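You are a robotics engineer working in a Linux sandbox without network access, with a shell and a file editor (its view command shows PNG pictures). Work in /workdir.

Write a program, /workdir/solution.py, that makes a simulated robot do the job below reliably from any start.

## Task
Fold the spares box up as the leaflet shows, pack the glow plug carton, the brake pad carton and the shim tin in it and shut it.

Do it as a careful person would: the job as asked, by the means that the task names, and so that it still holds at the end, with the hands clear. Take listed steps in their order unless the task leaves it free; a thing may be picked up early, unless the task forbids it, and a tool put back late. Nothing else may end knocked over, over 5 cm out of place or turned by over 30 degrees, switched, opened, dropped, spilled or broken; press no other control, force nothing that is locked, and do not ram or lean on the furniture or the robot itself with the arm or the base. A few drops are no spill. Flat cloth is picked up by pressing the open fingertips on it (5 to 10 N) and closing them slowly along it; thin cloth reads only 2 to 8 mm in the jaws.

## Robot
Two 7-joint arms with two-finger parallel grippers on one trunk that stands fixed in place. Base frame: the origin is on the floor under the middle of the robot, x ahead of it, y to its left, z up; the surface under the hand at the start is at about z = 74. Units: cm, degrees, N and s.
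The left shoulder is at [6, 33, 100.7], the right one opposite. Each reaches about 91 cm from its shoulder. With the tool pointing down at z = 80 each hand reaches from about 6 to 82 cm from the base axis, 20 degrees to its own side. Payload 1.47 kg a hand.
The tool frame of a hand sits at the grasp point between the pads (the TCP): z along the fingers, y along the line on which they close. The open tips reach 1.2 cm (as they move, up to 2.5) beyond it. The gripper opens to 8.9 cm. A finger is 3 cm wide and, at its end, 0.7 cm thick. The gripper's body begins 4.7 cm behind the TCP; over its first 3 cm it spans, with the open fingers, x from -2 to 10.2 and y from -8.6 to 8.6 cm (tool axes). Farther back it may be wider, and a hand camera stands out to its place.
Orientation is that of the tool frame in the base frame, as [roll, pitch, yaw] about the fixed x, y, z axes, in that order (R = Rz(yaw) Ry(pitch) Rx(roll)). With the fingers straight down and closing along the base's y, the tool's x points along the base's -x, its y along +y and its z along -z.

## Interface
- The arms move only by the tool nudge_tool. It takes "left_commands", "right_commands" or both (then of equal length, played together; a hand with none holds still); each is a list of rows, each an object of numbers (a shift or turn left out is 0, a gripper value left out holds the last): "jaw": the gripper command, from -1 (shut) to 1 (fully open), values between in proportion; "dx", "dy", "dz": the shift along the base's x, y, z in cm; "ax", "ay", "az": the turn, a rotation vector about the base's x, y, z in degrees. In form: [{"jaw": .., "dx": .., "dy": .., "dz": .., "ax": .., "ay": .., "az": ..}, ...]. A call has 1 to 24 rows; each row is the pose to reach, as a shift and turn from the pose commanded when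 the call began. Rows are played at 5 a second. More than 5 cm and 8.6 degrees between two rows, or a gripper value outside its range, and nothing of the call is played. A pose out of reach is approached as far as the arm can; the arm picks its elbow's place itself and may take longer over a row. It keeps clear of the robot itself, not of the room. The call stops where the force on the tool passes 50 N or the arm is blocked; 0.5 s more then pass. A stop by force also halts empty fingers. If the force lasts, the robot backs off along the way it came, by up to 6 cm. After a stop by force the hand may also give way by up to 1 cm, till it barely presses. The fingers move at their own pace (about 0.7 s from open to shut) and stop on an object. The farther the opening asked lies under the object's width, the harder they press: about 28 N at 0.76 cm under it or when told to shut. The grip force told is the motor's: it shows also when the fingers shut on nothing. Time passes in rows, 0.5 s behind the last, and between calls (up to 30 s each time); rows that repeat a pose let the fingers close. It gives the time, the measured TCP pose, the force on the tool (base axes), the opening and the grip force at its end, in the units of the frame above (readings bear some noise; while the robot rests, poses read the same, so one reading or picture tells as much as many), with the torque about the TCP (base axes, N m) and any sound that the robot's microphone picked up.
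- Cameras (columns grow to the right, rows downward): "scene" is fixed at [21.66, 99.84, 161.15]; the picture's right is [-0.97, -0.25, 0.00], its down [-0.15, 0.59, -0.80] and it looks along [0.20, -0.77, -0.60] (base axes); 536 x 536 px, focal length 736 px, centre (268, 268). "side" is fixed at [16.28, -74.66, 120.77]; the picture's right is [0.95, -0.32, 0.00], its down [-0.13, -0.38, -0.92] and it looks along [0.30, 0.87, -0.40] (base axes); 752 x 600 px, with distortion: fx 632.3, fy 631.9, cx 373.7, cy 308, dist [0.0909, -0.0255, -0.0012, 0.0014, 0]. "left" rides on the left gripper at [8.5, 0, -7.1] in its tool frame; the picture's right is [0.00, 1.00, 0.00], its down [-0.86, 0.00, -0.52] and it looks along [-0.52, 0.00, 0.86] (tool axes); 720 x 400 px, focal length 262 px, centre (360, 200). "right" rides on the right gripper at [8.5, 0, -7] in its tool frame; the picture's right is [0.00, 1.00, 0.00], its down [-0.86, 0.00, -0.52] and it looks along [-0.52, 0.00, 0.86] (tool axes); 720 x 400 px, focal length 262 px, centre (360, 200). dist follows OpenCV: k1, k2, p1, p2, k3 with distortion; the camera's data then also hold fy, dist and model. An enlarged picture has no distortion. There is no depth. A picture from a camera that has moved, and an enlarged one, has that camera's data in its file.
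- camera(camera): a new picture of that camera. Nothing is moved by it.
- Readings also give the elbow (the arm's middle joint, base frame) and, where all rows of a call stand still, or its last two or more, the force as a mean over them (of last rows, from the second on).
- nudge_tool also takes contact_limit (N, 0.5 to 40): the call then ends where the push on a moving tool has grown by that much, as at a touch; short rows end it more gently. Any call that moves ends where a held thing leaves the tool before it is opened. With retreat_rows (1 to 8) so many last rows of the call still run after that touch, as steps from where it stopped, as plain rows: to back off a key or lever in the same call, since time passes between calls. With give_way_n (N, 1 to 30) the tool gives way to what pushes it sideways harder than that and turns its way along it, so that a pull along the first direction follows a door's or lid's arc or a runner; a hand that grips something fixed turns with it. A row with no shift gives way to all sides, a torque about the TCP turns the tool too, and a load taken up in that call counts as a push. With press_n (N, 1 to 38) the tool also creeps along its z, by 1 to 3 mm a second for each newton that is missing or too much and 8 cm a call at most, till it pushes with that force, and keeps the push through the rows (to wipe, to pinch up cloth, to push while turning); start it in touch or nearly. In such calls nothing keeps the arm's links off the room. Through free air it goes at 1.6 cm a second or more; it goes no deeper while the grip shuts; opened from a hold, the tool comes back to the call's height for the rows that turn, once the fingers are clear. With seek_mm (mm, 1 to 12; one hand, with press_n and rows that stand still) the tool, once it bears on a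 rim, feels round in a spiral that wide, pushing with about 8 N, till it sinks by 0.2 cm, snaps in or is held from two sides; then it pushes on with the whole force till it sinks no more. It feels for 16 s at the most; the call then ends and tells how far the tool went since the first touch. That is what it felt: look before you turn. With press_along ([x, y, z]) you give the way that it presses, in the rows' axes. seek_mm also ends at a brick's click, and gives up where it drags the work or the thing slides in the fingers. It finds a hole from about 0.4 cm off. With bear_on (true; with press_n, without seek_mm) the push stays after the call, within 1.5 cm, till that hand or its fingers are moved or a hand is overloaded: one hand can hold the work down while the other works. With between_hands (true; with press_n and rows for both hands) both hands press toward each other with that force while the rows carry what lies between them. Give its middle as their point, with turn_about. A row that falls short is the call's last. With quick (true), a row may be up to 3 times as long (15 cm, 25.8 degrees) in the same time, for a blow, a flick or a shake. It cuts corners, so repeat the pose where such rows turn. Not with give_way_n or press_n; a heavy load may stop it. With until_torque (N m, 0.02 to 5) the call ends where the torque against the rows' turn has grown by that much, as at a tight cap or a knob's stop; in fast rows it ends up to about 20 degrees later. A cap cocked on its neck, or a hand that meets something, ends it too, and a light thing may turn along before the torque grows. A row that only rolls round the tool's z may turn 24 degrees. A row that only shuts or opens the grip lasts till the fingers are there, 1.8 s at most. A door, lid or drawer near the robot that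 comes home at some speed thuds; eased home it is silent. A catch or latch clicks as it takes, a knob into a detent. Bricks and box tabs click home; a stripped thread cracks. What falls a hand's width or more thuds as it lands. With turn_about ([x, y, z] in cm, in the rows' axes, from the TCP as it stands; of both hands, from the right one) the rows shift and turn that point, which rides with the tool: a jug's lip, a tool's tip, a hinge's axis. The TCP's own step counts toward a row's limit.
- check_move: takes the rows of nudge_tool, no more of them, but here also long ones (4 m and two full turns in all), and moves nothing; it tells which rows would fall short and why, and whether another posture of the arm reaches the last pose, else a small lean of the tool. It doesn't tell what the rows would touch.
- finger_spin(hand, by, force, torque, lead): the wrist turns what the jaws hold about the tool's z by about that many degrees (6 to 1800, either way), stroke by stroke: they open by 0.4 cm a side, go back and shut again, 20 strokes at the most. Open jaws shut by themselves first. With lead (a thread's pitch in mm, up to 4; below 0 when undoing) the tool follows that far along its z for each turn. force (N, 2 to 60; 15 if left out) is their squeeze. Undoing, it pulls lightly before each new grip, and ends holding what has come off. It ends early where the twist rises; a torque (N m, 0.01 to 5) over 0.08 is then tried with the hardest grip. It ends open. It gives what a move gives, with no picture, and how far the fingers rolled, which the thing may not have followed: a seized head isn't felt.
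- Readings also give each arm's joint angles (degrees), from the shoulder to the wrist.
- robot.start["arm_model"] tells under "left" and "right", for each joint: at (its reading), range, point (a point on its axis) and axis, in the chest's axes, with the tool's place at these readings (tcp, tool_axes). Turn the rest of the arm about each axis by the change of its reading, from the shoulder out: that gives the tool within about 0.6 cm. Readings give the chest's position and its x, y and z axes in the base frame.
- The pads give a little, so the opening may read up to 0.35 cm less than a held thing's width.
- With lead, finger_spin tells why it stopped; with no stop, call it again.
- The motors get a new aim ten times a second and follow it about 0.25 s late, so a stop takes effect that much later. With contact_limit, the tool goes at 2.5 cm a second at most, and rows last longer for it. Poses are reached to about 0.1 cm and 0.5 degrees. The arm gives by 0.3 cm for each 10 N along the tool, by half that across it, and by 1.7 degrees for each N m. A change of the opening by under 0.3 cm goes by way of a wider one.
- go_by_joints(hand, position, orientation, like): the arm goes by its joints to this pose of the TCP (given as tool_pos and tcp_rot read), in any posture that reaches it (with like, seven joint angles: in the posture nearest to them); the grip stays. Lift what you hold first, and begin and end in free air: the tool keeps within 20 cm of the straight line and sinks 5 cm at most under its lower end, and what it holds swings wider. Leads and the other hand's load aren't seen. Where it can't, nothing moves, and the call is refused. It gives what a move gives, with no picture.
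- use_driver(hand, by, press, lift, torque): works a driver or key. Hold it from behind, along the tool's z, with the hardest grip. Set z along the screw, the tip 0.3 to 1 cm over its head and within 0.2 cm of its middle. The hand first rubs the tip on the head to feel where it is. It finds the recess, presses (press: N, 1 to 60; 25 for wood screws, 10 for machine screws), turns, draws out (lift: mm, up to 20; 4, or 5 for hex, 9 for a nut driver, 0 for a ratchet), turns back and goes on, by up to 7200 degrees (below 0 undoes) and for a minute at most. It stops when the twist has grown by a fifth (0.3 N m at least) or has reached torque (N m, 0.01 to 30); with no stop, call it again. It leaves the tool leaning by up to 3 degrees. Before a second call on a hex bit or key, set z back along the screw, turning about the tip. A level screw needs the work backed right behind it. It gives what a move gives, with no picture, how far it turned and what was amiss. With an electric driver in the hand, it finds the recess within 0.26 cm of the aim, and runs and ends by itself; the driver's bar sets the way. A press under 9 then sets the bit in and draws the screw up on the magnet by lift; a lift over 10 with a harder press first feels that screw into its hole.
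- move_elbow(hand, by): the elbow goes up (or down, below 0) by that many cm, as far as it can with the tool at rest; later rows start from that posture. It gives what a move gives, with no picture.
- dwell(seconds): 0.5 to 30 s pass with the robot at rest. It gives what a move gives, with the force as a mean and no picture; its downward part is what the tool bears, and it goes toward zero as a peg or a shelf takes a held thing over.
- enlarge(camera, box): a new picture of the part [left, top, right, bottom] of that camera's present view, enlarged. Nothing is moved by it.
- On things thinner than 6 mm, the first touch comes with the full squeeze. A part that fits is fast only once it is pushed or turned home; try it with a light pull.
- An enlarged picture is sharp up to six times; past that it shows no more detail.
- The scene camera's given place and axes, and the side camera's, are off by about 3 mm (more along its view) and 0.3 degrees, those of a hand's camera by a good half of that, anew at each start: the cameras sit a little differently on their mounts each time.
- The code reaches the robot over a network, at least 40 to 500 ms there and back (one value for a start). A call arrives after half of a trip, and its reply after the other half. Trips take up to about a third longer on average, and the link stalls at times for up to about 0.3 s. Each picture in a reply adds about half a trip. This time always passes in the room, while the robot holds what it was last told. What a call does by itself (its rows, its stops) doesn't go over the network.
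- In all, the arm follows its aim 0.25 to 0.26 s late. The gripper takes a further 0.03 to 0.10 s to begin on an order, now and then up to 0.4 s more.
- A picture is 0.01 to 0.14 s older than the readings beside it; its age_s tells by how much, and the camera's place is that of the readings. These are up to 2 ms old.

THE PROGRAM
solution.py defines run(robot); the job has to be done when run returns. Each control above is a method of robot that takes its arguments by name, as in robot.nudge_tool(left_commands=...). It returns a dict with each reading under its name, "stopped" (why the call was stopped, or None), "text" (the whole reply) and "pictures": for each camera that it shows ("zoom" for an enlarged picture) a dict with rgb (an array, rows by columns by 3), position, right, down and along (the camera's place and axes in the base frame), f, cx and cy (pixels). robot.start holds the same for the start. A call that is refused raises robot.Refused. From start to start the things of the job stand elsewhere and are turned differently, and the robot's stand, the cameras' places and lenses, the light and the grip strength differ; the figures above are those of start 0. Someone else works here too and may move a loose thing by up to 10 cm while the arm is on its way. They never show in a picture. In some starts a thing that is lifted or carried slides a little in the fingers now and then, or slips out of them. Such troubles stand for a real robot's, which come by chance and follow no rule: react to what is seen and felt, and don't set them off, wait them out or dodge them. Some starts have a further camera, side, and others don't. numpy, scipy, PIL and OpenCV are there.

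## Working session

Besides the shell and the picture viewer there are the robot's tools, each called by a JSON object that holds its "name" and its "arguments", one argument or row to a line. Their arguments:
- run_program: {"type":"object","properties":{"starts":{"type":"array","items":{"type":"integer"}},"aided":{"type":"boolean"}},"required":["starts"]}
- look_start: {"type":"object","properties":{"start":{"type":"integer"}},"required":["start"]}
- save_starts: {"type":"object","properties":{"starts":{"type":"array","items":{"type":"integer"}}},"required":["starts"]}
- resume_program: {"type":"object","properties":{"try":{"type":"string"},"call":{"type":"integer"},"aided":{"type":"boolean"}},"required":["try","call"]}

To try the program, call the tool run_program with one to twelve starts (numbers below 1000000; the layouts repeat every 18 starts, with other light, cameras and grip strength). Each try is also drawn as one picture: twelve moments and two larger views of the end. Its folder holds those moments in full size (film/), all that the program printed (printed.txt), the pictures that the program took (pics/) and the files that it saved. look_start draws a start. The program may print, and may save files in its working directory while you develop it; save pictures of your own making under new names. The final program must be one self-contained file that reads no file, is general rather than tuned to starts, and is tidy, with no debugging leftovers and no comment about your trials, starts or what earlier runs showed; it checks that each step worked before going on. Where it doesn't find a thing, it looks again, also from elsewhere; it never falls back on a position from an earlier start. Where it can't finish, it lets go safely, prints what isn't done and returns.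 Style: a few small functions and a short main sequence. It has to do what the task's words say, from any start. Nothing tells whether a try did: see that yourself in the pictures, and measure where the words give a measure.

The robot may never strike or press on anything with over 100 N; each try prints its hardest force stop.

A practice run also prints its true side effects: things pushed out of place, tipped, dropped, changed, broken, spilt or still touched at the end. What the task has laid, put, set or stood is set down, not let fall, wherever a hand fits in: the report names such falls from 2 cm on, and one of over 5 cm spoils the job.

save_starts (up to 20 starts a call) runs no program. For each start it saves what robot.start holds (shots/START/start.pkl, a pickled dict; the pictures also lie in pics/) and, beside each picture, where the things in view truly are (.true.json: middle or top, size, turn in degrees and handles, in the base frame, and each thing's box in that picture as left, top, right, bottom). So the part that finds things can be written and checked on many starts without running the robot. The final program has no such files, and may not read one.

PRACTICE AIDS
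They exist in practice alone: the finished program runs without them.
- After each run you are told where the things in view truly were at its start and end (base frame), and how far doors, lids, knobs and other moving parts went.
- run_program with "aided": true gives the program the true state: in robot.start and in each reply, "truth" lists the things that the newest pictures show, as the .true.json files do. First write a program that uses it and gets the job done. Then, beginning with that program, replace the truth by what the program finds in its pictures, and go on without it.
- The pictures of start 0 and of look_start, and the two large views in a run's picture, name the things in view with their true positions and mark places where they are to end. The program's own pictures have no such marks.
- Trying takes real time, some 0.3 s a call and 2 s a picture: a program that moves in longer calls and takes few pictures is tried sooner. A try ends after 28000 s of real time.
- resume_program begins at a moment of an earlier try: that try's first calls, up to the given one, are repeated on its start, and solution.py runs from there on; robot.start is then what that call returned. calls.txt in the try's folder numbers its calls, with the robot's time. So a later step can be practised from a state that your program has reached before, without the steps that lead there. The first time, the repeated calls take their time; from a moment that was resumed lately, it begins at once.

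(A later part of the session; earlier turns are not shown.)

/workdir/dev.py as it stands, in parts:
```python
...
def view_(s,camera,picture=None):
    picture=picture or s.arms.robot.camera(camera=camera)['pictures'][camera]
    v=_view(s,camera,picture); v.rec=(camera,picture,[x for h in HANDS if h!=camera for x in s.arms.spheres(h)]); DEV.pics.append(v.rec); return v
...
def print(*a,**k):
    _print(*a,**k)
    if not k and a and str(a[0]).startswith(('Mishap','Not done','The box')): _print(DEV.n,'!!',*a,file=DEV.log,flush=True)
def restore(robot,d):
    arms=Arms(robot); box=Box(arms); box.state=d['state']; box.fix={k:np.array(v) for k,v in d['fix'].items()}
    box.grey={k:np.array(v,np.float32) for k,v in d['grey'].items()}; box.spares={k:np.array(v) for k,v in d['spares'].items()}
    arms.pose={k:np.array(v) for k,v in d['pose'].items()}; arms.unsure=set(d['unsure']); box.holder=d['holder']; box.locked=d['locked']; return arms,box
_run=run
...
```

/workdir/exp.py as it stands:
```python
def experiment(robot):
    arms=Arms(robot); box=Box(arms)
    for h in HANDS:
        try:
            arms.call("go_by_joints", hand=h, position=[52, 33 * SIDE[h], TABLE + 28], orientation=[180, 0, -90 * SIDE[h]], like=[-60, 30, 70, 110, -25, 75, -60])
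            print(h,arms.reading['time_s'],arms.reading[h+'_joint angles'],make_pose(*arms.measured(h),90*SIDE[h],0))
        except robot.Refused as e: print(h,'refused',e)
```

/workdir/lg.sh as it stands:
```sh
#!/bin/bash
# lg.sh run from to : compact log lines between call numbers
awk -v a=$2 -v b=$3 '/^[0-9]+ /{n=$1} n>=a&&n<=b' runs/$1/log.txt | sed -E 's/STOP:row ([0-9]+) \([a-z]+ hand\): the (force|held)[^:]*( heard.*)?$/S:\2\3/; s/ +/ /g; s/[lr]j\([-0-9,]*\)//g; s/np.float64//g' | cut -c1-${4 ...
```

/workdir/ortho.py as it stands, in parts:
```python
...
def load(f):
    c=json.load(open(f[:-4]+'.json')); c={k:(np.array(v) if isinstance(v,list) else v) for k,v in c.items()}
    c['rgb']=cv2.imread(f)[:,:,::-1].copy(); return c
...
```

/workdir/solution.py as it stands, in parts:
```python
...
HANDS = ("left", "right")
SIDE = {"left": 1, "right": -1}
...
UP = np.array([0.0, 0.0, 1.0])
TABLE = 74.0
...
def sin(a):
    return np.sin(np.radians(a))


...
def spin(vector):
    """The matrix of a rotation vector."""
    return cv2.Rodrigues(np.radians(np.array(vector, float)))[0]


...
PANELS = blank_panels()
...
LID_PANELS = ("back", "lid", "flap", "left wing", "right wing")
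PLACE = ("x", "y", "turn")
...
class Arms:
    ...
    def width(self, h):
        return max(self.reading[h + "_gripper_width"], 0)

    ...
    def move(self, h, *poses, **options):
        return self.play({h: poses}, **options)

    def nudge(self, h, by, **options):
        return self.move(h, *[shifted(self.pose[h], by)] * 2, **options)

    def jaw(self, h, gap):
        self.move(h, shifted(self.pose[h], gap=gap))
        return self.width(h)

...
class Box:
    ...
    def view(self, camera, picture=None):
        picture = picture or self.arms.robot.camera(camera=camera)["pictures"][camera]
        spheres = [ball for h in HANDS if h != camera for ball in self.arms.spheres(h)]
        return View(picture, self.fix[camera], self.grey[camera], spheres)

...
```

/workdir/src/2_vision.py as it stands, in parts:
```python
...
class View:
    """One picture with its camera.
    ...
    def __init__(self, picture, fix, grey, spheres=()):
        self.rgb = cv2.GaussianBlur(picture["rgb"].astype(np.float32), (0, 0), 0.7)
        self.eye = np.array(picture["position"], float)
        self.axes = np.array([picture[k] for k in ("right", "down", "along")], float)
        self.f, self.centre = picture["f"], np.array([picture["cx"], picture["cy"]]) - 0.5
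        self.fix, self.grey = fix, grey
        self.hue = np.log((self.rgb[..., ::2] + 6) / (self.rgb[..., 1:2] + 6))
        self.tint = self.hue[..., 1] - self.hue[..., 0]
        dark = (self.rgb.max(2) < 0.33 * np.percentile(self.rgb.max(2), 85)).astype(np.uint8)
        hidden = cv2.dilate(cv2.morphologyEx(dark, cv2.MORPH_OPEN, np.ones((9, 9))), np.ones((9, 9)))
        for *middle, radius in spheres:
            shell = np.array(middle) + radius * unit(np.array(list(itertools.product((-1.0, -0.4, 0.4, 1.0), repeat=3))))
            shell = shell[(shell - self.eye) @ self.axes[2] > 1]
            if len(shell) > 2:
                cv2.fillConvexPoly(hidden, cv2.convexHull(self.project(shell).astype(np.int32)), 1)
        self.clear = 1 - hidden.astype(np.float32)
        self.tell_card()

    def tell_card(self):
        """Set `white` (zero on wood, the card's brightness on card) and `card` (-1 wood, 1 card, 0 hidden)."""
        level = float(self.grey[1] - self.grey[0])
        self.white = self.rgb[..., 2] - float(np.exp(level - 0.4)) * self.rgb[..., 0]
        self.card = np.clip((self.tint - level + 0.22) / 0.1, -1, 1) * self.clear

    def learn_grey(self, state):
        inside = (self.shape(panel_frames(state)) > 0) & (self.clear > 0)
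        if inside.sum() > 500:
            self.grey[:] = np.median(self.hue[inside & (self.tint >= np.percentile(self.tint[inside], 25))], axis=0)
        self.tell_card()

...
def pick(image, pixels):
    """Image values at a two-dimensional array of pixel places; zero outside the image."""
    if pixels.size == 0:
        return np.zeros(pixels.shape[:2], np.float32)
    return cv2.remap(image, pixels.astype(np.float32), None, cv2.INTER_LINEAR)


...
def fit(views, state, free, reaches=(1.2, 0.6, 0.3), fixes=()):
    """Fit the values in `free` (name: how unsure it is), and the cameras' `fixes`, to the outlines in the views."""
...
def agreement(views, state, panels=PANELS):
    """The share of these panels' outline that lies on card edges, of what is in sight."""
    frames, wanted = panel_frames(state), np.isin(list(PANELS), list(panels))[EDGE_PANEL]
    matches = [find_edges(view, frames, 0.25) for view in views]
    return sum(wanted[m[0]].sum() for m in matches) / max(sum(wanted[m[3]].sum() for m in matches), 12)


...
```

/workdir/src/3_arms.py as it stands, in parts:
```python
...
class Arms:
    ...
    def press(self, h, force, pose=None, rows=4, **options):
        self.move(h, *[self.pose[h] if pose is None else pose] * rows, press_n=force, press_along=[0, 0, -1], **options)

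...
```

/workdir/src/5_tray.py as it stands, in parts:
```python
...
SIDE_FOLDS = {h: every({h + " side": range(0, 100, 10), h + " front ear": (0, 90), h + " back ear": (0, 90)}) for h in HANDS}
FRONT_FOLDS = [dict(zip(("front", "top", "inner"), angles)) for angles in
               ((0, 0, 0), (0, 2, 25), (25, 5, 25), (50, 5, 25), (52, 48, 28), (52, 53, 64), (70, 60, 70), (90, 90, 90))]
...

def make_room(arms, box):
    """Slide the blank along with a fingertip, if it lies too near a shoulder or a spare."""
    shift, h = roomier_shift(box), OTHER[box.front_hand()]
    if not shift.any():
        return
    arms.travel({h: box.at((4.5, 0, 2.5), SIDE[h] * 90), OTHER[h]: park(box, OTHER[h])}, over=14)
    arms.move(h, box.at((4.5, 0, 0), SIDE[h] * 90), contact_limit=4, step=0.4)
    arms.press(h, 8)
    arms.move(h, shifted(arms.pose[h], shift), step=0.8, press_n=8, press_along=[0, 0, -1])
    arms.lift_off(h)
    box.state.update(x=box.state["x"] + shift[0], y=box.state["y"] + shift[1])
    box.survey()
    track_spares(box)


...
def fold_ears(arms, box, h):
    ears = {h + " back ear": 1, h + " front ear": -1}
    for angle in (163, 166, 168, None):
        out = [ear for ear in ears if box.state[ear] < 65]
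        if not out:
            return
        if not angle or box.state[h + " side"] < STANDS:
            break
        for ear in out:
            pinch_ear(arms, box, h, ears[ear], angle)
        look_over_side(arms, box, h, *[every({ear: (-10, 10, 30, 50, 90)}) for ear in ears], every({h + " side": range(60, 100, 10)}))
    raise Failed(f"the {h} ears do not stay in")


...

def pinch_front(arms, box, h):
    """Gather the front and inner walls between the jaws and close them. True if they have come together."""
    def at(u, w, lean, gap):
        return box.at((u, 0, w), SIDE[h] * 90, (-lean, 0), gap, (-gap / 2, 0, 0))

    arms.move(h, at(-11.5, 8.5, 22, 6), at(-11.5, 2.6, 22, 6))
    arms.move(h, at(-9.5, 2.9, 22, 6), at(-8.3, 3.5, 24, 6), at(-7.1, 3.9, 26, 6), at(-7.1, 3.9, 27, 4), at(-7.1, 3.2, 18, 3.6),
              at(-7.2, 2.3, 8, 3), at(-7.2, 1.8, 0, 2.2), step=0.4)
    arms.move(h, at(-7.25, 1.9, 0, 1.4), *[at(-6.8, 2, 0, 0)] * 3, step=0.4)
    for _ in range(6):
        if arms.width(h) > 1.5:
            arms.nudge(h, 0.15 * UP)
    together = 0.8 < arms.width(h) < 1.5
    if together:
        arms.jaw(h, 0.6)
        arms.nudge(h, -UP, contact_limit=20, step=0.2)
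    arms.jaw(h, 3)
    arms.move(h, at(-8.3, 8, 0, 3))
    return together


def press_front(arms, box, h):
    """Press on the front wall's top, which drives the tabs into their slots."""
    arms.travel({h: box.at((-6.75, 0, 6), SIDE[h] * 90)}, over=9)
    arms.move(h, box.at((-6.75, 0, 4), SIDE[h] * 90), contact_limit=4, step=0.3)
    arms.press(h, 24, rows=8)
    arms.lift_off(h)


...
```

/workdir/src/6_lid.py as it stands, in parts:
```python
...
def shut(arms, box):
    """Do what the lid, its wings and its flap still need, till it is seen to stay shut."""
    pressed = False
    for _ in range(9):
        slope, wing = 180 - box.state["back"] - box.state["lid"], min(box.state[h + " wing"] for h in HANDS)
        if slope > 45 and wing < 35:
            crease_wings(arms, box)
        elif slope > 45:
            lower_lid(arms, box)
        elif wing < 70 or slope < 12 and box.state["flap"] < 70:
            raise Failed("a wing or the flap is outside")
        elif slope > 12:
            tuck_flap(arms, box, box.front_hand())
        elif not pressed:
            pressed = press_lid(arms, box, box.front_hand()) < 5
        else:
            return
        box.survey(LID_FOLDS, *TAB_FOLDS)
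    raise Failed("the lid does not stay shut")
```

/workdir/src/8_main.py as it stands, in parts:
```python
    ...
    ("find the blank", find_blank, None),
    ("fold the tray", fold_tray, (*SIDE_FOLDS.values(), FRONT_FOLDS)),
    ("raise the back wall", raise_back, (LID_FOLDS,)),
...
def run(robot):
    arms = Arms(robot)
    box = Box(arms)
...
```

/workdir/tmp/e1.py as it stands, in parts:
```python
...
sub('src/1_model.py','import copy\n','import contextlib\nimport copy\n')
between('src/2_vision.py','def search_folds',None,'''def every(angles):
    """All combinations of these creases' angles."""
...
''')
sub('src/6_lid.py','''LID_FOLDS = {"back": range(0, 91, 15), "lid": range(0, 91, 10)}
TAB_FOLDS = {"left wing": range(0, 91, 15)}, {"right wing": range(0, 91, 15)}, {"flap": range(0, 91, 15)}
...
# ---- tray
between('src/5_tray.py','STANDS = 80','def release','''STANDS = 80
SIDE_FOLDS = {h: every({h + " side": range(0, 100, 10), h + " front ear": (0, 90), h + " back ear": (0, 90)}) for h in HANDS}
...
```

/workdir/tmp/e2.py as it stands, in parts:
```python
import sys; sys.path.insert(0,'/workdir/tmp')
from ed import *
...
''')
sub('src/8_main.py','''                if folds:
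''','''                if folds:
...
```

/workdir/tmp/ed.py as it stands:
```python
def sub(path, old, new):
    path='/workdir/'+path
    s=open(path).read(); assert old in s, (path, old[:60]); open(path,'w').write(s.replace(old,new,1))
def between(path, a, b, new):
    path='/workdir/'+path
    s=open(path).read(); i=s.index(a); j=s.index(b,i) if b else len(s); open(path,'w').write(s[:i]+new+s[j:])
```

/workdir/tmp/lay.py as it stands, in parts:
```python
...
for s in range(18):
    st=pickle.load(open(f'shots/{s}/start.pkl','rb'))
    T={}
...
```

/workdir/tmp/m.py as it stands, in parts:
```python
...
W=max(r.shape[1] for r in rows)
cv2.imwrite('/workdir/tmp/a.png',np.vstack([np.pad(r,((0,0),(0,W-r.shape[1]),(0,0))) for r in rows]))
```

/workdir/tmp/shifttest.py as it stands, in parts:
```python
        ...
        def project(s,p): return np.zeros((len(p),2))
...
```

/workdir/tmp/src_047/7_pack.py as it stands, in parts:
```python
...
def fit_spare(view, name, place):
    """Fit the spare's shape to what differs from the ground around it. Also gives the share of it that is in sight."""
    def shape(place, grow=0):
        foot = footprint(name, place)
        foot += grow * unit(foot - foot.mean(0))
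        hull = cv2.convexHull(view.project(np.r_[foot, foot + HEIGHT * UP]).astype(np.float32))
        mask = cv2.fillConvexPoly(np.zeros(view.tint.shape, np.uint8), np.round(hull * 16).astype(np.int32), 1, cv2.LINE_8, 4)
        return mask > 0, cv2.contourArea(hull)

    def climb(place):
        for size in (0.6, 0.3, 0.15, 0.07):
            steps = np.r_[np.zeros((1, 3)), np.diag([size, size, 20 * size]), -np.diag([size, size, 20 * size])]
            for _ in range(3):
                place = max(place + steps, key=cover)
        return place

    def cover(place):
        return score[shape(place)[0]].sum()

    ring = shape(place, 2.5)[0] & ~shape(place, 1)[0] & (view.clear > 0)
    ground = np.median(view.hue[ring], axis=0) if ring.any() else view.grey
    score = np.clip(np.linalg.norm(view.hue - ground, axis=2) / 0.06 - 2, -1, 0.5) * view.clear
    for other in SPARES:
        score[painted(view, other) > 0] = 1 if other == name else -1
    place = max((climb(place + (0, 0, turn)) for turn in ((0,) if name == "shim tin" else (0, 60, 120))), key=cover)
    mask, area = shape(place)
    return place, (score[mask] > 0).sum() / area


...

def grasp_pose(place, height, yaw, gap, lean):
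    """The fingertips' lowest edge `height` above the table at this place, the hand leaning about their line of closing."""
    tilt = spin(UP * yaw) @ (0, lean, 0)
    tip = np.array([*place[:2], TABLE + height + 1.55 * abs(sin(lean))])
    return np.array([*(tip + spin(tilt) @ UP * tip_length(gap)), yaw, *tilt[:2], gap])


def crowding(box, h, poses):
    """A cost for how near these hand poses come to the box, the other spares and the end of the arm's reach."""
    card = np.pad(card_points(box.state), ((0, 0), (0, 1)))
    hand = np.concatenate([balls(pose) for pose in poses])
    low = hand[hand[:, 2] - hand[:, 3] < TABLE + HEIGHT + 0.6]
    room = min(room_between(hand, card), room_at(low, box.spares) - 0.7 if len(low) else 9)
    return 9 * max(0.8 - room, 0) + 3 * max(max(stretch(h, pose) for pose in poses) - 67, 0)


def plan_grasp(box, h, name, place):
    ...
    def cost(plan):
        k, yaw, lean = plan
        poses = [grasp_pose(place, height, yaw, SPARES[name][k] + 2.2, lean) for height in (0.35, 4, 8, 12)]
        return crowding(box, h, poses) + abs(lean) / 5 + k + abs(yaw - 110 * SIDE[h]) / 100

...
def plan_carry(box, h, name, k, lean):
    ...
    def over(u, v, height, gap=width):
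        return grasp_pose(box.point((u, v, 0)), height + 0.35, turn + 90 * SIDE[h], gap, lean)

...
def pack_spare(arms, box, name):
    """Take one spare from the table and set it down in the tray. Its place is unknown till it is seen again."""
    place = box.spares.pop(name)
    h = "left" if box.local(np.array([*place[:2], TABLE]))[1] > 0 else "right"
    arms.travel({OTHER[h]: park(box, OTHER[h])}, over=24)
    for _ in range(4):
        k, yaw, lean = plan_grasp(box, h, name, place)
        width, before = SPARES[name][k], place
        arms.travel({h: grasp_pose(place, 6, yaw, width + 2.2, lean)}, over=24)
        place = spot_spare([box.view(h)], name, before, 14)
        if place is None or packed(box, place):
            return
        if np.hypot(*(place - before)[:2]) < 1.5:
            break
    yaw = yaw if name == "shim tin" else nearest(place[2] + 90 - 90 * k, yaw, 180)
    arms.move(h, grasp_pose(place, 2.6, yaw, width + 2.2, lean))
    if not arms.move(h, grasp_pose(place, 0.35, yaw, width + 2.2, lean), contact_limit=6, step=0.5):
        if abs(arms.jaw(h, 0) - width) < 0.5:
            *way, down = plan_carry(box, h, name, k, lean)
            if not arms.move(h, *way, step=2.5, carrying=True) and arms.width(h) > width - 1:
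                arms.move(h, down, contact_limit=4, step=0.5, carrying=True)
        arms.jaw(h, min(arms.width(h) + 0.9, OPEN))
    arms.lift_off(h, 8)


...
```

```bash
cd /workdir; cat > tmp/e3.py <<'E'
import sys; sys.path.insert(0,'/workdir/tmp')
from ed import *
between('src/2_vision.py','        dark = (self.rgb.max(2)','        for *middle','''        self.lit = np.clip((self.rgb.max(2) / np.percentile(self.rgb.max(2), 85) - 0.33) / 0.05, -1, 1)
        fingers = (self.lit < 0) & (np.arange(len(self.lit))[:, None] > 0.55 * len(self.lit))
        hidden = cv2.dilate(cv2.morphologyEx(fingers.astype(np.uint8), cv2.MORPH_OPEN, np.ones((9, 9))), np.ones((9, 9)))
''')
sub('src/2_vision.py','self.card = np.clip((self.tint - level + 0.22) / 0.1, -1, 1) * self.clear','self.card = np.clip((self.tint - level + 0.2) / 0.1, -1, self.lit) * self.clear')
sub('src/2_vision.py','(-1 wood, 1 card, 0 hidden)','(-1 wood or dark, 1 card, 0 hidden)')
sub('src/2_vision.py','& (self.clear > 0)\n        if inside','& (self.clear * self.lit > 0)\n        if inside')
sub('src/7_pack.py','-1, 0.5) * view.clear','-1, 0.5) * view.clear * (view.lit > 0)')
between('src/5_tray.py','def pinch_front','def press_front','''def pinch_front(arms, box, h):
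    """Gather the front and inner walls between the jaws and close them. True if they have come together.

    The inner pad pushes on the inner wall's cut edge, which keeps the tabs high enough to pass over the base.
    """
    def at(u, w, lean, gap):
        return box.at((u, 0, w), SIDE[h] * 90, (-lean, 0), gap, (-gap / 2, 0, 0))

    arms.move(h, at(-11.5, 8.5, 22, 6), at(-11.5, 2.6, 22, 6))
    arms.move(h, at(-9.5, 2.9, 22, 6), at(-8.3, 3.5, 24, 6), at(-7.1, 3.9, 26, 6), at(-7.1, 3.9, 27, 4.2), at(-7.15, 3.6, 12, 4.1),
              at(-7.2, 2.7, 0, 4.1), step=0.4)
    arms.move(h, at(-7.2, 0.9, 0, 4.1), step=0.4)
    arms.move(h, *[at(-7.2, 0.9, 0, gap) for gap in (3.6, 3.1, 2.6)])
    arms.move(h, *[at(-7.2, 0.9, 0, gap) for gap in (2.1, 1.6)])
    arms.move(h, *[at(-6.8, 0.95, 0, 0)] * 3)
    for _ in range(4):
        if arms.width(h) > 1.1:
            arms.nudge(h, 0.15 * UP)
    together = 0.8 < arms.width(h) < 1.1
    if together:
        arms.jaw(h, 0.6)
        arms.nudge(h, -0.75 * UP, step=0.2)
    arms.jaw(h, 3)
    arms.move(h, at(-8.3, 8, 0, 3))
    return together


''')
sub('src/5_tray.py','''    ears = {h + " back ear": 1, h + " front ear": -1}
    for angle in (163, 166, 168, None):
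        out = [ear for ear in ears if box.state[ear] < 65]
''','''    ears = {h + " back ear": 1, h + " front ear": -1}
    for angle in (163, 166, 168, None):
        out = [ear for ear in ears if box.state[ear] < 65]
''')
sub('src/5_tray.py','''    make_room(arms, box)
    front''','''    if box.state["front"] > 25:
        box.state.update({h + " front ear": 90 for h in HANDS})
    make_room(arms, box)
    front''')
sub('src/8_main.py','(*SIDE_FOLDS.values(), FRONT_FOLDS)','(FRONT_FOLDS, *SIDE_FOLDS.values(), FRONT_FOLDS)')
# grasp heights
between('src/7_pack.py','def grasp_pose','def crowding','''def grasp_pose(place, height, yaw, gap, lean):
    """The hand `height` above where its shut fingers just clear the table at this place, leaning about their line of closing."""
    tilt = spin(UP * yaw) @ (0, lean, 0)
    tip = np.array([*place[:2], TABLE + height + 1.55 * abs(sin(lean))])
    return np.array([*(tip + spin(tilt) @ UP * 2.65), yaw, *tilt[:2], gap])


''')
sub('src/7_pack.py','for height in (0.35, 4, 8, 12)','for height in (0, 4, 8, 12)')
sub('src/7_pack.py','height + 0.35, turn','height, turn')
sub('src/7_pack.py','grasp_pose(place, 6, yaw','grasp_pose(place, 5.5, yaw')
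sub('src/7_pack.py','grasp_pose(place, 2.6, yaw','grasp_pose(place, 2, yaw')
sub('src/7_pack.py','grasp_pose(place, 0.35, yaw','grasp_pose(place, 0, yaw')
sub('src/6_lid.py','slope < 12 and box.state["flap"] < 70','slope < 12 and box.state["flap"] < 50')
sub('dev.py',"    arms.pose={k:np.array(v) for k,v in d['pose'].items()}; arms.unsure=set(d['unsure']); box.holder","    if pose: arms.pose={k:np.array(v) for k,v in d['pose'].items()}; arms.unsure=set(d['unsure'])\n    box.holder")
sub('dev.py',"def restore(robot,d):","def restore(robot,d,pose=True):")
E
python3 tmp/e3.py; cat > tmp/mid.py <<'E'
import glob,sys,pickle
exec(''.join(open(f).read() for f in sorted(glob.glob('src/*.py'))))
np.set_printoptions(precision=2,suppress=True)
for f in sorted(glob.glob('runs/049*/look*.pkl')):
    d=pickle.load(open(f,'rb'))
    if d['before']['back']==80 and d['before']['lid']==42 and len(d['folds'])==1:
        V=[View(p,d['fix'][c],d['grey'][c],sp) for c,p,sp in d['pics'][:2]]
        st={**d['before'],'back':87,'lid':32}
        r=fit(V,st,{'x':1,'y':1,'turn':2,'back':2,'lid':3},(1.5,0.8,0.3)); b=d['truth']['spares box']; t=np.array([*b['centre'][:2],b['yaw']+90])
        print(f[5:],np.array([st[k] for k in PLACE])-t,np.array([r[k] for k in PLACE])-t,round(r['back']),round(r['lid']),round(agreement(V,r,[k for k in PANELS if k not in LID_PANELS]),2))
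E
python3 tmp/mid.py; cat > mkexp.py <<'E'
#!/usr/bin/env python3
# mkexp.py markfile usepose 'code' : build solution.py with an experiment that restores a mark and runs code
import sys,pickle,numpy as np,subprocess
d=pickle.load(open(sys.argv[1],'rb'))
def conv(x):
    if isinstance(x,dict): return {k:conv(v) for k,v in x.items()}
    if isinstance(x,(np.ndarray,np.generic)): return x.tolist()
    if isinstance(x,set): return list(x)
    return x
code='\n'.join('    '+l for l in sys.argv[3].split('\n'))
open('/workdir/exp.py','w').write(f"def experiment(robot):\n    arms,box=restore(robot,{conv(d)!r},{sys.argv[2]})\n{code}\n")
subprocess.run(['/workdir/build.sh','dev','exp.py'])
E
chmod +x mkexp.py; ./mkexp.py runs/049_start13/mark102_lock_front.pkl False 'arms.pose["left"][6]=0
print(pinch_front(arms,box,"left")); press_front(arms,box,"left"); print(arms.clicks)'
```

```text
049_start0/look20.pkl [ 0.9  -0.06  0.53] [-0.11 -0.07 -0.57] 88 28 0.52
049_start0/look23.pkl [ 0.81  0.13 -1.44] [-0.09 -0.08 -0.61] 88 31 0.54
049_start1/look21.pkl [ 0.87 -0.    0.31] [-0.06 -0.14 -0.49] 84 34 0.54
049_start1/look24.pkl [0.83 0.16 0.64] [-0.06 -0.17  0.06] 87 28 0.54
049_start1/look27.pkl [4.05 1.15 0.23] [ 0.04 -0.02  0.02] 79 22 0.56
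049_start1/look31.pkl [1.72 0.75 0.37] [-0.1  -0.16 -0.18] 83 32 0.87
049_start11/look26.pkl [ 2.01 -0.33  0.15] [-0.11 -0.04  0.45] 82 31 0.64
049_start13/look27.pkl [ 0.78  0.09 -1.38] [-0.16 -0.12 -0.56] 86 33 0.95
049_start8/look23.pkl [ 0.87 -0.04 -0.79] [ 0.04 -0.11 -0.21] 85 34 0.56
```

{"name": "resume_program", "arguments": {
  "try": "049_start13",
  "call": 124,
  "aided": true
}}

```text
start 13: the program ran to its end; ended at 286 s after 15 calls; force stops 0; side effects: spares box is still touched; picture: runs/050_start13/film.png
truly, at the start (base frame, cm): spares box middle [45.2, -3.0, 74.1], turned -60.0 degrees; glow plug carton middle [41.8, 18.2, 74.9], turned -18.0 degrees; spares box inside top [45.3, -2.9, 74.3], turned -60.0 degrees; brake pad carton middle [56.2, 20.7, 74.9], turned 12.0 degrees; shim tin middle [44.5, -24.3, 74.9], turned 170.0 degrees; spares box left back ear middle [48.4, 10.1, 74.1], turned to 0.0 degrees (shut 90.0, open 0.0); spares box left lid wing middle [56.8, 13.8, 74.1], turned to 0.0 degrees (shut 90.0, open 0.0); spares box left side middle [40.3, 5.5, 74.1], turned to 0.0 degrees (shut 90.0, open 0.0); spares box right front ear middle [41.8, -16.3, 74.1], turned to -0.0 degrees (shut 90.0, open 0.0); spares box back wall middle [53.3, 1.6, 74.1], turned to -0.0 degrees (shut 90.0, open 0.0); spares box lid middle [60.9, 6.0, 74.1], turned to 0.0 degrees (shut 90.0, open 0.0); spares box right side middle [50.1, -11.5, 74.1], turned to 0.0 degrees (shut 90.0, open 0.0); spares box front wall middle [37.1, -7.7, 74.1], turned to -0.0 degrees (shut 90.0, open 0.0); spares box wall top middle [34.9, -8.9, 74.1], turned to -0.0 degrees (shut 90.0, open 0.0); spares box inner wall middle [32.8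, -10.1, 74.1], turned to 0.0 degrees (shut 90.0, open 0.0); spares box left front ear middle [32.1, 0.7, 74.1], turned to -0.0 degrees (shut 90.0, open 0.0)
truly, at the end (base frame, cm): spares box middle [45.2, -2.9, 74.1], turned -61.0 degrees; glow plug carton middle [41.8, 18.2, 74.9], turned -18.0 degrees; spares box inside top [45.4, -2.8, 74.3], turned -61.0 degrees; brake pad carton middle [56.2, 20.7, 74.9], turned 12.0 degrees; shim tin middle [44.5, -24.3, 74.9], turned 170.0 degrees; spares box right back ear middle [53.8, -4.1, 76.3], turned to 88.9 degrees (shut 90.0, open 0.0); spares box wall top middle [39.3, -6.2, 78.5], turned to 81.1 degrees (shut 90.0, open 0.0); spares box right side middle [49.0, -9.6, 76.3], turned to 88.7 degrees (shut 90.0, open 0.0); spares box inner wall middle [39.6, -6.1, 76.4], turned to 97.8 degrees (shut 90.0, open 0.0); spares box front wall middle [39.0, -6.4, 76.3], turned to 89.4 degrees (shut 90.0, open 0.0); spares box back wall middle [53.4, 1.6, 74.1], turned to 0.3 degrees (shut 90.0, open 0.0); spares box right front ear middle [41.7, -10.6, 76.4], turned to 89.5 degrees (shut 90.0, open 0.0); spares box left front ear middle [36.8, -1.9, 76.4], turned to 89.5 degrees (shut 90.0, open 0.0); spares box left back ear middle [48.7, 5.0, 76.3], turned to 89.6 degrees (shut 90.0, open 0.0); spares box left side middle [41.5, 3.8, 76.3], turned to 88.7 degrees (shut 90.0, open 0.0); spares box lid middle [61.1, 5.9, 74.2], turned to -0.2 degrees (shut 90.0, open 0.0)
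truly, parts that move: spares box left back ear turns from 90 (shut) to 0 (open) degrees: 0 at the start, -24.5 to 161.9 on the way, 89.6 at the end; spares box left lid wing turns from 90 (shut) to 0 (open) degrees: 0 at the start, 0 to 0 on the way, 0 at the end; spares box left side turns from 90 (shut) to 0 (open) degrees: 0 at the start, 0 to 144.7 on the way, 88.7 at the end; spares box right front ear turns from 90 (shut) to 0 (open) degrees: -0 at the start, -27.9 to 161.5 on the way, 89.5 at the end; spares box back wall turns from 90 (shut) to 0 (open) degrees: -0 at the start, -0 to 0.3 on the way, 0.3 at the end; spares box lid turns from 90 (shut) to 0 (open) degrees: 0 at the start, -0.2 to 0 on the way, -0.2 at the end; spares box right side turns from 90 (shut) to 0 (open) degrees: 0 at the start, 0 to 146.3 on the way, 88.7 at the end; spares box front wall turns from 90 (shut) to 0 (open) degrees: -0 at the start, -0.2 to 90.6 on the way, 89.4 at the end
True
2
END real 38s LS=88 RS=88 LF=90 RF=90 LB=90 RB=89 FW=90 WT=81 IW=98
```

```bash
cd /workdir; ./lg.sh 050_start13 0 99
```

```text
1 pinch_front l(-8.7,-0.2,3.7)w6.05 
2 pinch_front l(-5.1,-0.1,3.4)F(-2,-1,0)w4.03 LF=93 RF=90 FW=90 WT=68 IW=41 
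3 pinch_front l(-5.0,-0.1,2.8)F(-0,1,3) WT=73 IW=45 
4 pinch_front l(-5.1,-0.0,1.0)F(-0,-0,2) LF=90 FW=88 WT=78 IW=47 
5 pinch_front l(-5.8,-0.0,0.8)w2.73 WT=66 IW=88 
6 pinch_front l(-6.3,-0.1,0.9)F(-2,2,-0)w1.73 LS=88 WT=76 IW=92 
7 pinch_front l(-6.7,-0.1,1.0)w0.98 FW=90 WT=70 IW=110 
8 pinch_front l(-6.7,-0.1,1.0)w0.98 
9 pinch_front l(-6.7,-0.1,0.9)F(2,9,12)w0.98 
10 pinch_front l(-6.7,-0.1,0.8)w2.98 IW=107 
11 pinch_front l(-6.8,-0.2,8.0) 
12 press_front l(-6.8,-0.2,6.0)w0.00 
13 press_front l(-6.8,-0.1,4.7) WT=77 IW=102 S:force
14 press_front l(-6.7,-0.3,4.5)F(-1,8,21) WT=81 IW=98 heard: click, click
15 press_front l(-6.8,-0.1,6.7) 
END real 38s LS=88 RS=88 LF=90 RF=90 LB=90 RB=89 FW=90 WT=81 IW=98
```

```bash
cd /workdir; cat > tmp/e4.py <<'E'
import sys; sys.path.insert(0,'/workdir/tmp')
from ed import *
between('src/5_tray.py','    arms.move(h, at(-7.2, 0.9, 0, 4.1), step=0.4)','    arms.jaw(h, 3)','''    arms.move(h, *[at(-7.2, 0.9, 0, gap) for gap in (4.1, 3.6, 3.1, 2.6, 2.1)], at(-7.2, 1.15, 0, 1.6), *[at(-6.8, 1.35, 0, 0)] * 3,
              step=0.4)
    for _ in range(4):
        if arms.width(h) > 1.1:
            arms.nudge(h, 0.15 * UP)
    together = 0.8 < arms.width(h) < 1.1
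    if together:
        arms.jaw(h, arms.width(h) - 0.12)
        arms.nudge(h, -0.9 * UP, step=0.2)
''')
sub('src/5_tray.py','arms.press(h, 24, rows=8)','arms.press(h, 33, rows=8)')
E
python3 tmp/e4.py;  ./mkexp.py runs/049_start13/mark102_lock_front.pkl False 'arms.pose["left"][6]=0
print(pinch_front(arms,box,"left")); press_front(arms,box,"left"); print(arms.clicks)'
```

```text
(no output)
```

{"name": "resume_program", "arguments": {
  "try": "049_start13",
  "call": 124,
  "aided": true
}}

```text
start 13: the program ran to its end; ended at 283 s after 12 calls; force stops 0; side effects: spares box is still touched; picture: runs/051_start13/film.png
truly, at the start (base frame, cm): spares box middle [45.2, -3.0, 74.1], turned -60.0 degrees; glow plug carton middle [41.8, 18.2, 74.9], turned -18.0 degrees; spares box inside top [45.3, -2.9, 74.3], turned -60.0 degrees; brake pad carton middle [56.2, 20.7, 74.9], turned 12.0 degrees; shim tin middle [44.5, -24.3, 74.9], turned 170.0 degrees; spares box left back ear middle [48.4, 10.1, 74.1], turned to 0.0 degrees (shut 90.0, open 0.0); spares box left lid wing middle [56.8, 13.8, 74.1], turned to 0.0 degrees (shut 90.0, open 0.0); spares box left side middle [40.3, 5.5, 74.1], turned to 0.0 degrees (shut 90.0, open 0.0); spares box right front ear middle [41.8, -16.3, 74.1], turned to -0.0 degrees (shut 90.0, open 0.0); spares box back wall middle [53.3, 1.6, 74.1], turned to -0.0 degrees (shut 90.0, open 0.0); spares box lid middle [60.9, 6.0, 74.1], turned to 0.0 degrees (shut 90.0, open 0.0); spares box right side middle [50.1, -11.5, 74.1], turned to 0.0 degrees (shut 90.0, open 0.0); spares box front wall middle [37.1, -7.7, 74.1], turned to -0.0 degrees (shut 90.0, open 0.0); spares box wall top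 middle [34.9, -8.9, 74.1], turned to -0.0 degrees (shut 90.0, open 0.0); spares box inner wall middle [32.8, -10.1, 74.1], turned to 0.0 degrees (shut 90.0, open 0.0); spares box left front ear middle [32.1, 0.7, 74.1], turned to -0.0 degrees (shut 90.0, open 0.0)
truly, at the end (base frame, cm): spares box middle [45.2, -2.9, 74.1], turned -61.0 degrees; glow plug carton middle [41.8, 18.2, 74.9], turned -18.0 degrees; spares box inside top [45.4, -2.8, 74.3], turned -61.0 degrees; brake pad carton middle [56.2, 20.7, 74.9], turned 12.0 degrees; spares box right back ear middle [53.8, -4.1, 76.3], turned to 88.9 degrees (shut 90.0, open 0.0); spares box wall top middle [39.3, -6.2, 78.5], turned to 88.3 degrees (shut 90.0, open 0.0); spares box right side middle [49.0, -9.6, 76.3], turned to 89.1 degrees (shut 90.0, open 0.0); spares box inner wall middle [39.6, -6.1, 76.3], turned to 90.7 degrees (shut 90.0, open 0.0); spares box front wall middle [39.0, -6.4, 76.3], turned to 89.3 degrees (shut 90.0, open 0.0); spares box back wall middle [53.4, 1.6, 74.2], turned to 0.5 degrees (shut 90.0, open 0.0); spares box right front ear middle [41.7, -10.6, 76.3], turned to 89.5 degrees (shut 90.0, open 0.0); spares box left back ear middle [48.7, 5.0, 76.3], turned to 89.6 degrees (shut 90.0, open 0.0); spares box left side middle [41.5, 3.8, 76.3], turned to 89.1 degrees (shut 90.0, open 0.0); spares box lid middle [61.1, 5.9, 74.2], turned to -0.2 degrees (shut 90.0, open 0.0); spares box right lid wing middle [65.6, -1.6, 74.2], turned to 0.0 degrees (shut 90.0, open 0.0); spares box left lid wing middle [57.0, 13.8, 74.2], turned to -0.0 degrees (shut 90.0, open 0.0)
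truly, parts that move: spares box left back ear turns from 90 (shut) to 0 (open) degrees: 0 at the start, 0 to 89.6 on the way, 89.6 at the end; spares box left lid wing turns from 90 (shut) to 0 (open) degrees: 0 at the start, 0 to 0 on the way, -0 at the end; spares box left side turns from 90 (shut) to 0 (open) degrees: 0 at the start, 0 to 89.1 on the way, 89.1 at the end; spares box right front ear turns from 90 (shut) to 0 (open) degrees: -0 at the start, -0 to 91.3 on the way, 89.5 at the end; spares box back wall turns from 90 (shut) to 0 (open) degrees: -0 at the start, -0 to 0.5 on the way, 0.5 at the end; spares box lid turns from 90 (shut) to 0 (open) degrees: 0 at the start, -0.2 to 0 on the way, -0.2 at the end; spares box right side turns from 90 (shut) to 0 (open) degrees: 0 at the start, 0 to 89.1 on the way, 89.1 at the end; spares box front wall turns from 90 (shut) to 0 (open) degrees: -0 at the start, -0 to 90.6 on the way, 89.3 at the end
True
2
END real 38s LS=88 RS=88 RF=90 LB=90 RB=89 FW=91 WT=88 IW=91
```

```bash
cd /workdir; ./lg.sh 051_start13 0 99
```

```text
1 pinch_front l(-8.7,-0.2,3.7)w6.05 
2 pinch_front l(-5.1,-0.1,3.3)F(-2,0,2)w4.16 RF=90 FW=89 WT=69 IW=41 
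3 pinch_front l(-5.0,-0.1,2.9)F(-1,-1,2) RF=91 FW=91 WT=74 IW=44 
4 pinch_front l(-6.7,0.0,0.9)F(1,-1,-7)w0.95 LS=88 RF=90 WT=70 IW=110 
5 pinch_front l(-6.7,-0.1,0.9)w0.90 
6 pinch_front l(-6.7,-0.1,0.9)F(-0,4,9)w0.98 WT=71 
7 pinch_front l(-6.7,-0.1,0.9)w2.96 IW=107 
8 pinch_front l(-6.7,0.0,7.9) 
9 press_front l(-6.7,-0.1,5.8)w0.01 
10 press_front l(-6.7,-0.0,4.7) WT=76 IW=102 S:force
11 press_front l(-6.5,-0.4,4.5)F(-1,11,27) WT=88 IW=91 heard: click, click
12 press_front l(-6.6,-0.1,6.3) 
END real 38s LS=88 RS=88 RF=90 LB=90 RB=89 FW=91 WT=88 IW=91
```

```bash
cd /workdir; cat > tmp/edge.py <<'E'
import glob,sys,pickle,json
exec(''.join(open(f).read() for f in sorted(glob.glob('src/*.py'))))
ims=[]
for s in range(18):
    st=pickle.load(open(f'shots/{s}/start.pkl','rb'))
    v=View(st['pictures']['scene'],np.zeros(6),np.zeros(2,np.float32))
    xs,ys=np.meshgrid(np.arange(105,10,-0.4),np.arange(50,-40,-0.4),indexing='ij')
    px=v.project(np.stack([xs,ys,xs*0+74],-1)); im=pick(st['pictures']['scene']['rgb'],px).copy()
    for x in range(20,45,5): cv2.line(im,(150,int((105-x)/0.4)),(225,int((105-x)/0.4)),(0,0,255) if x%10 else (255,0,0),1)
    cv2.putText(im,str(s),(4,20),0,0.7,(255,255,0),2); ims.append(im)
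cv2.imwrite('tmp/a.png',np.vstack([np.hstack(ims[i:i+6]) for i in (0,6,12)])[...,::-1])
E
python3 tmp/edge.py
```

```text
(no output)
```

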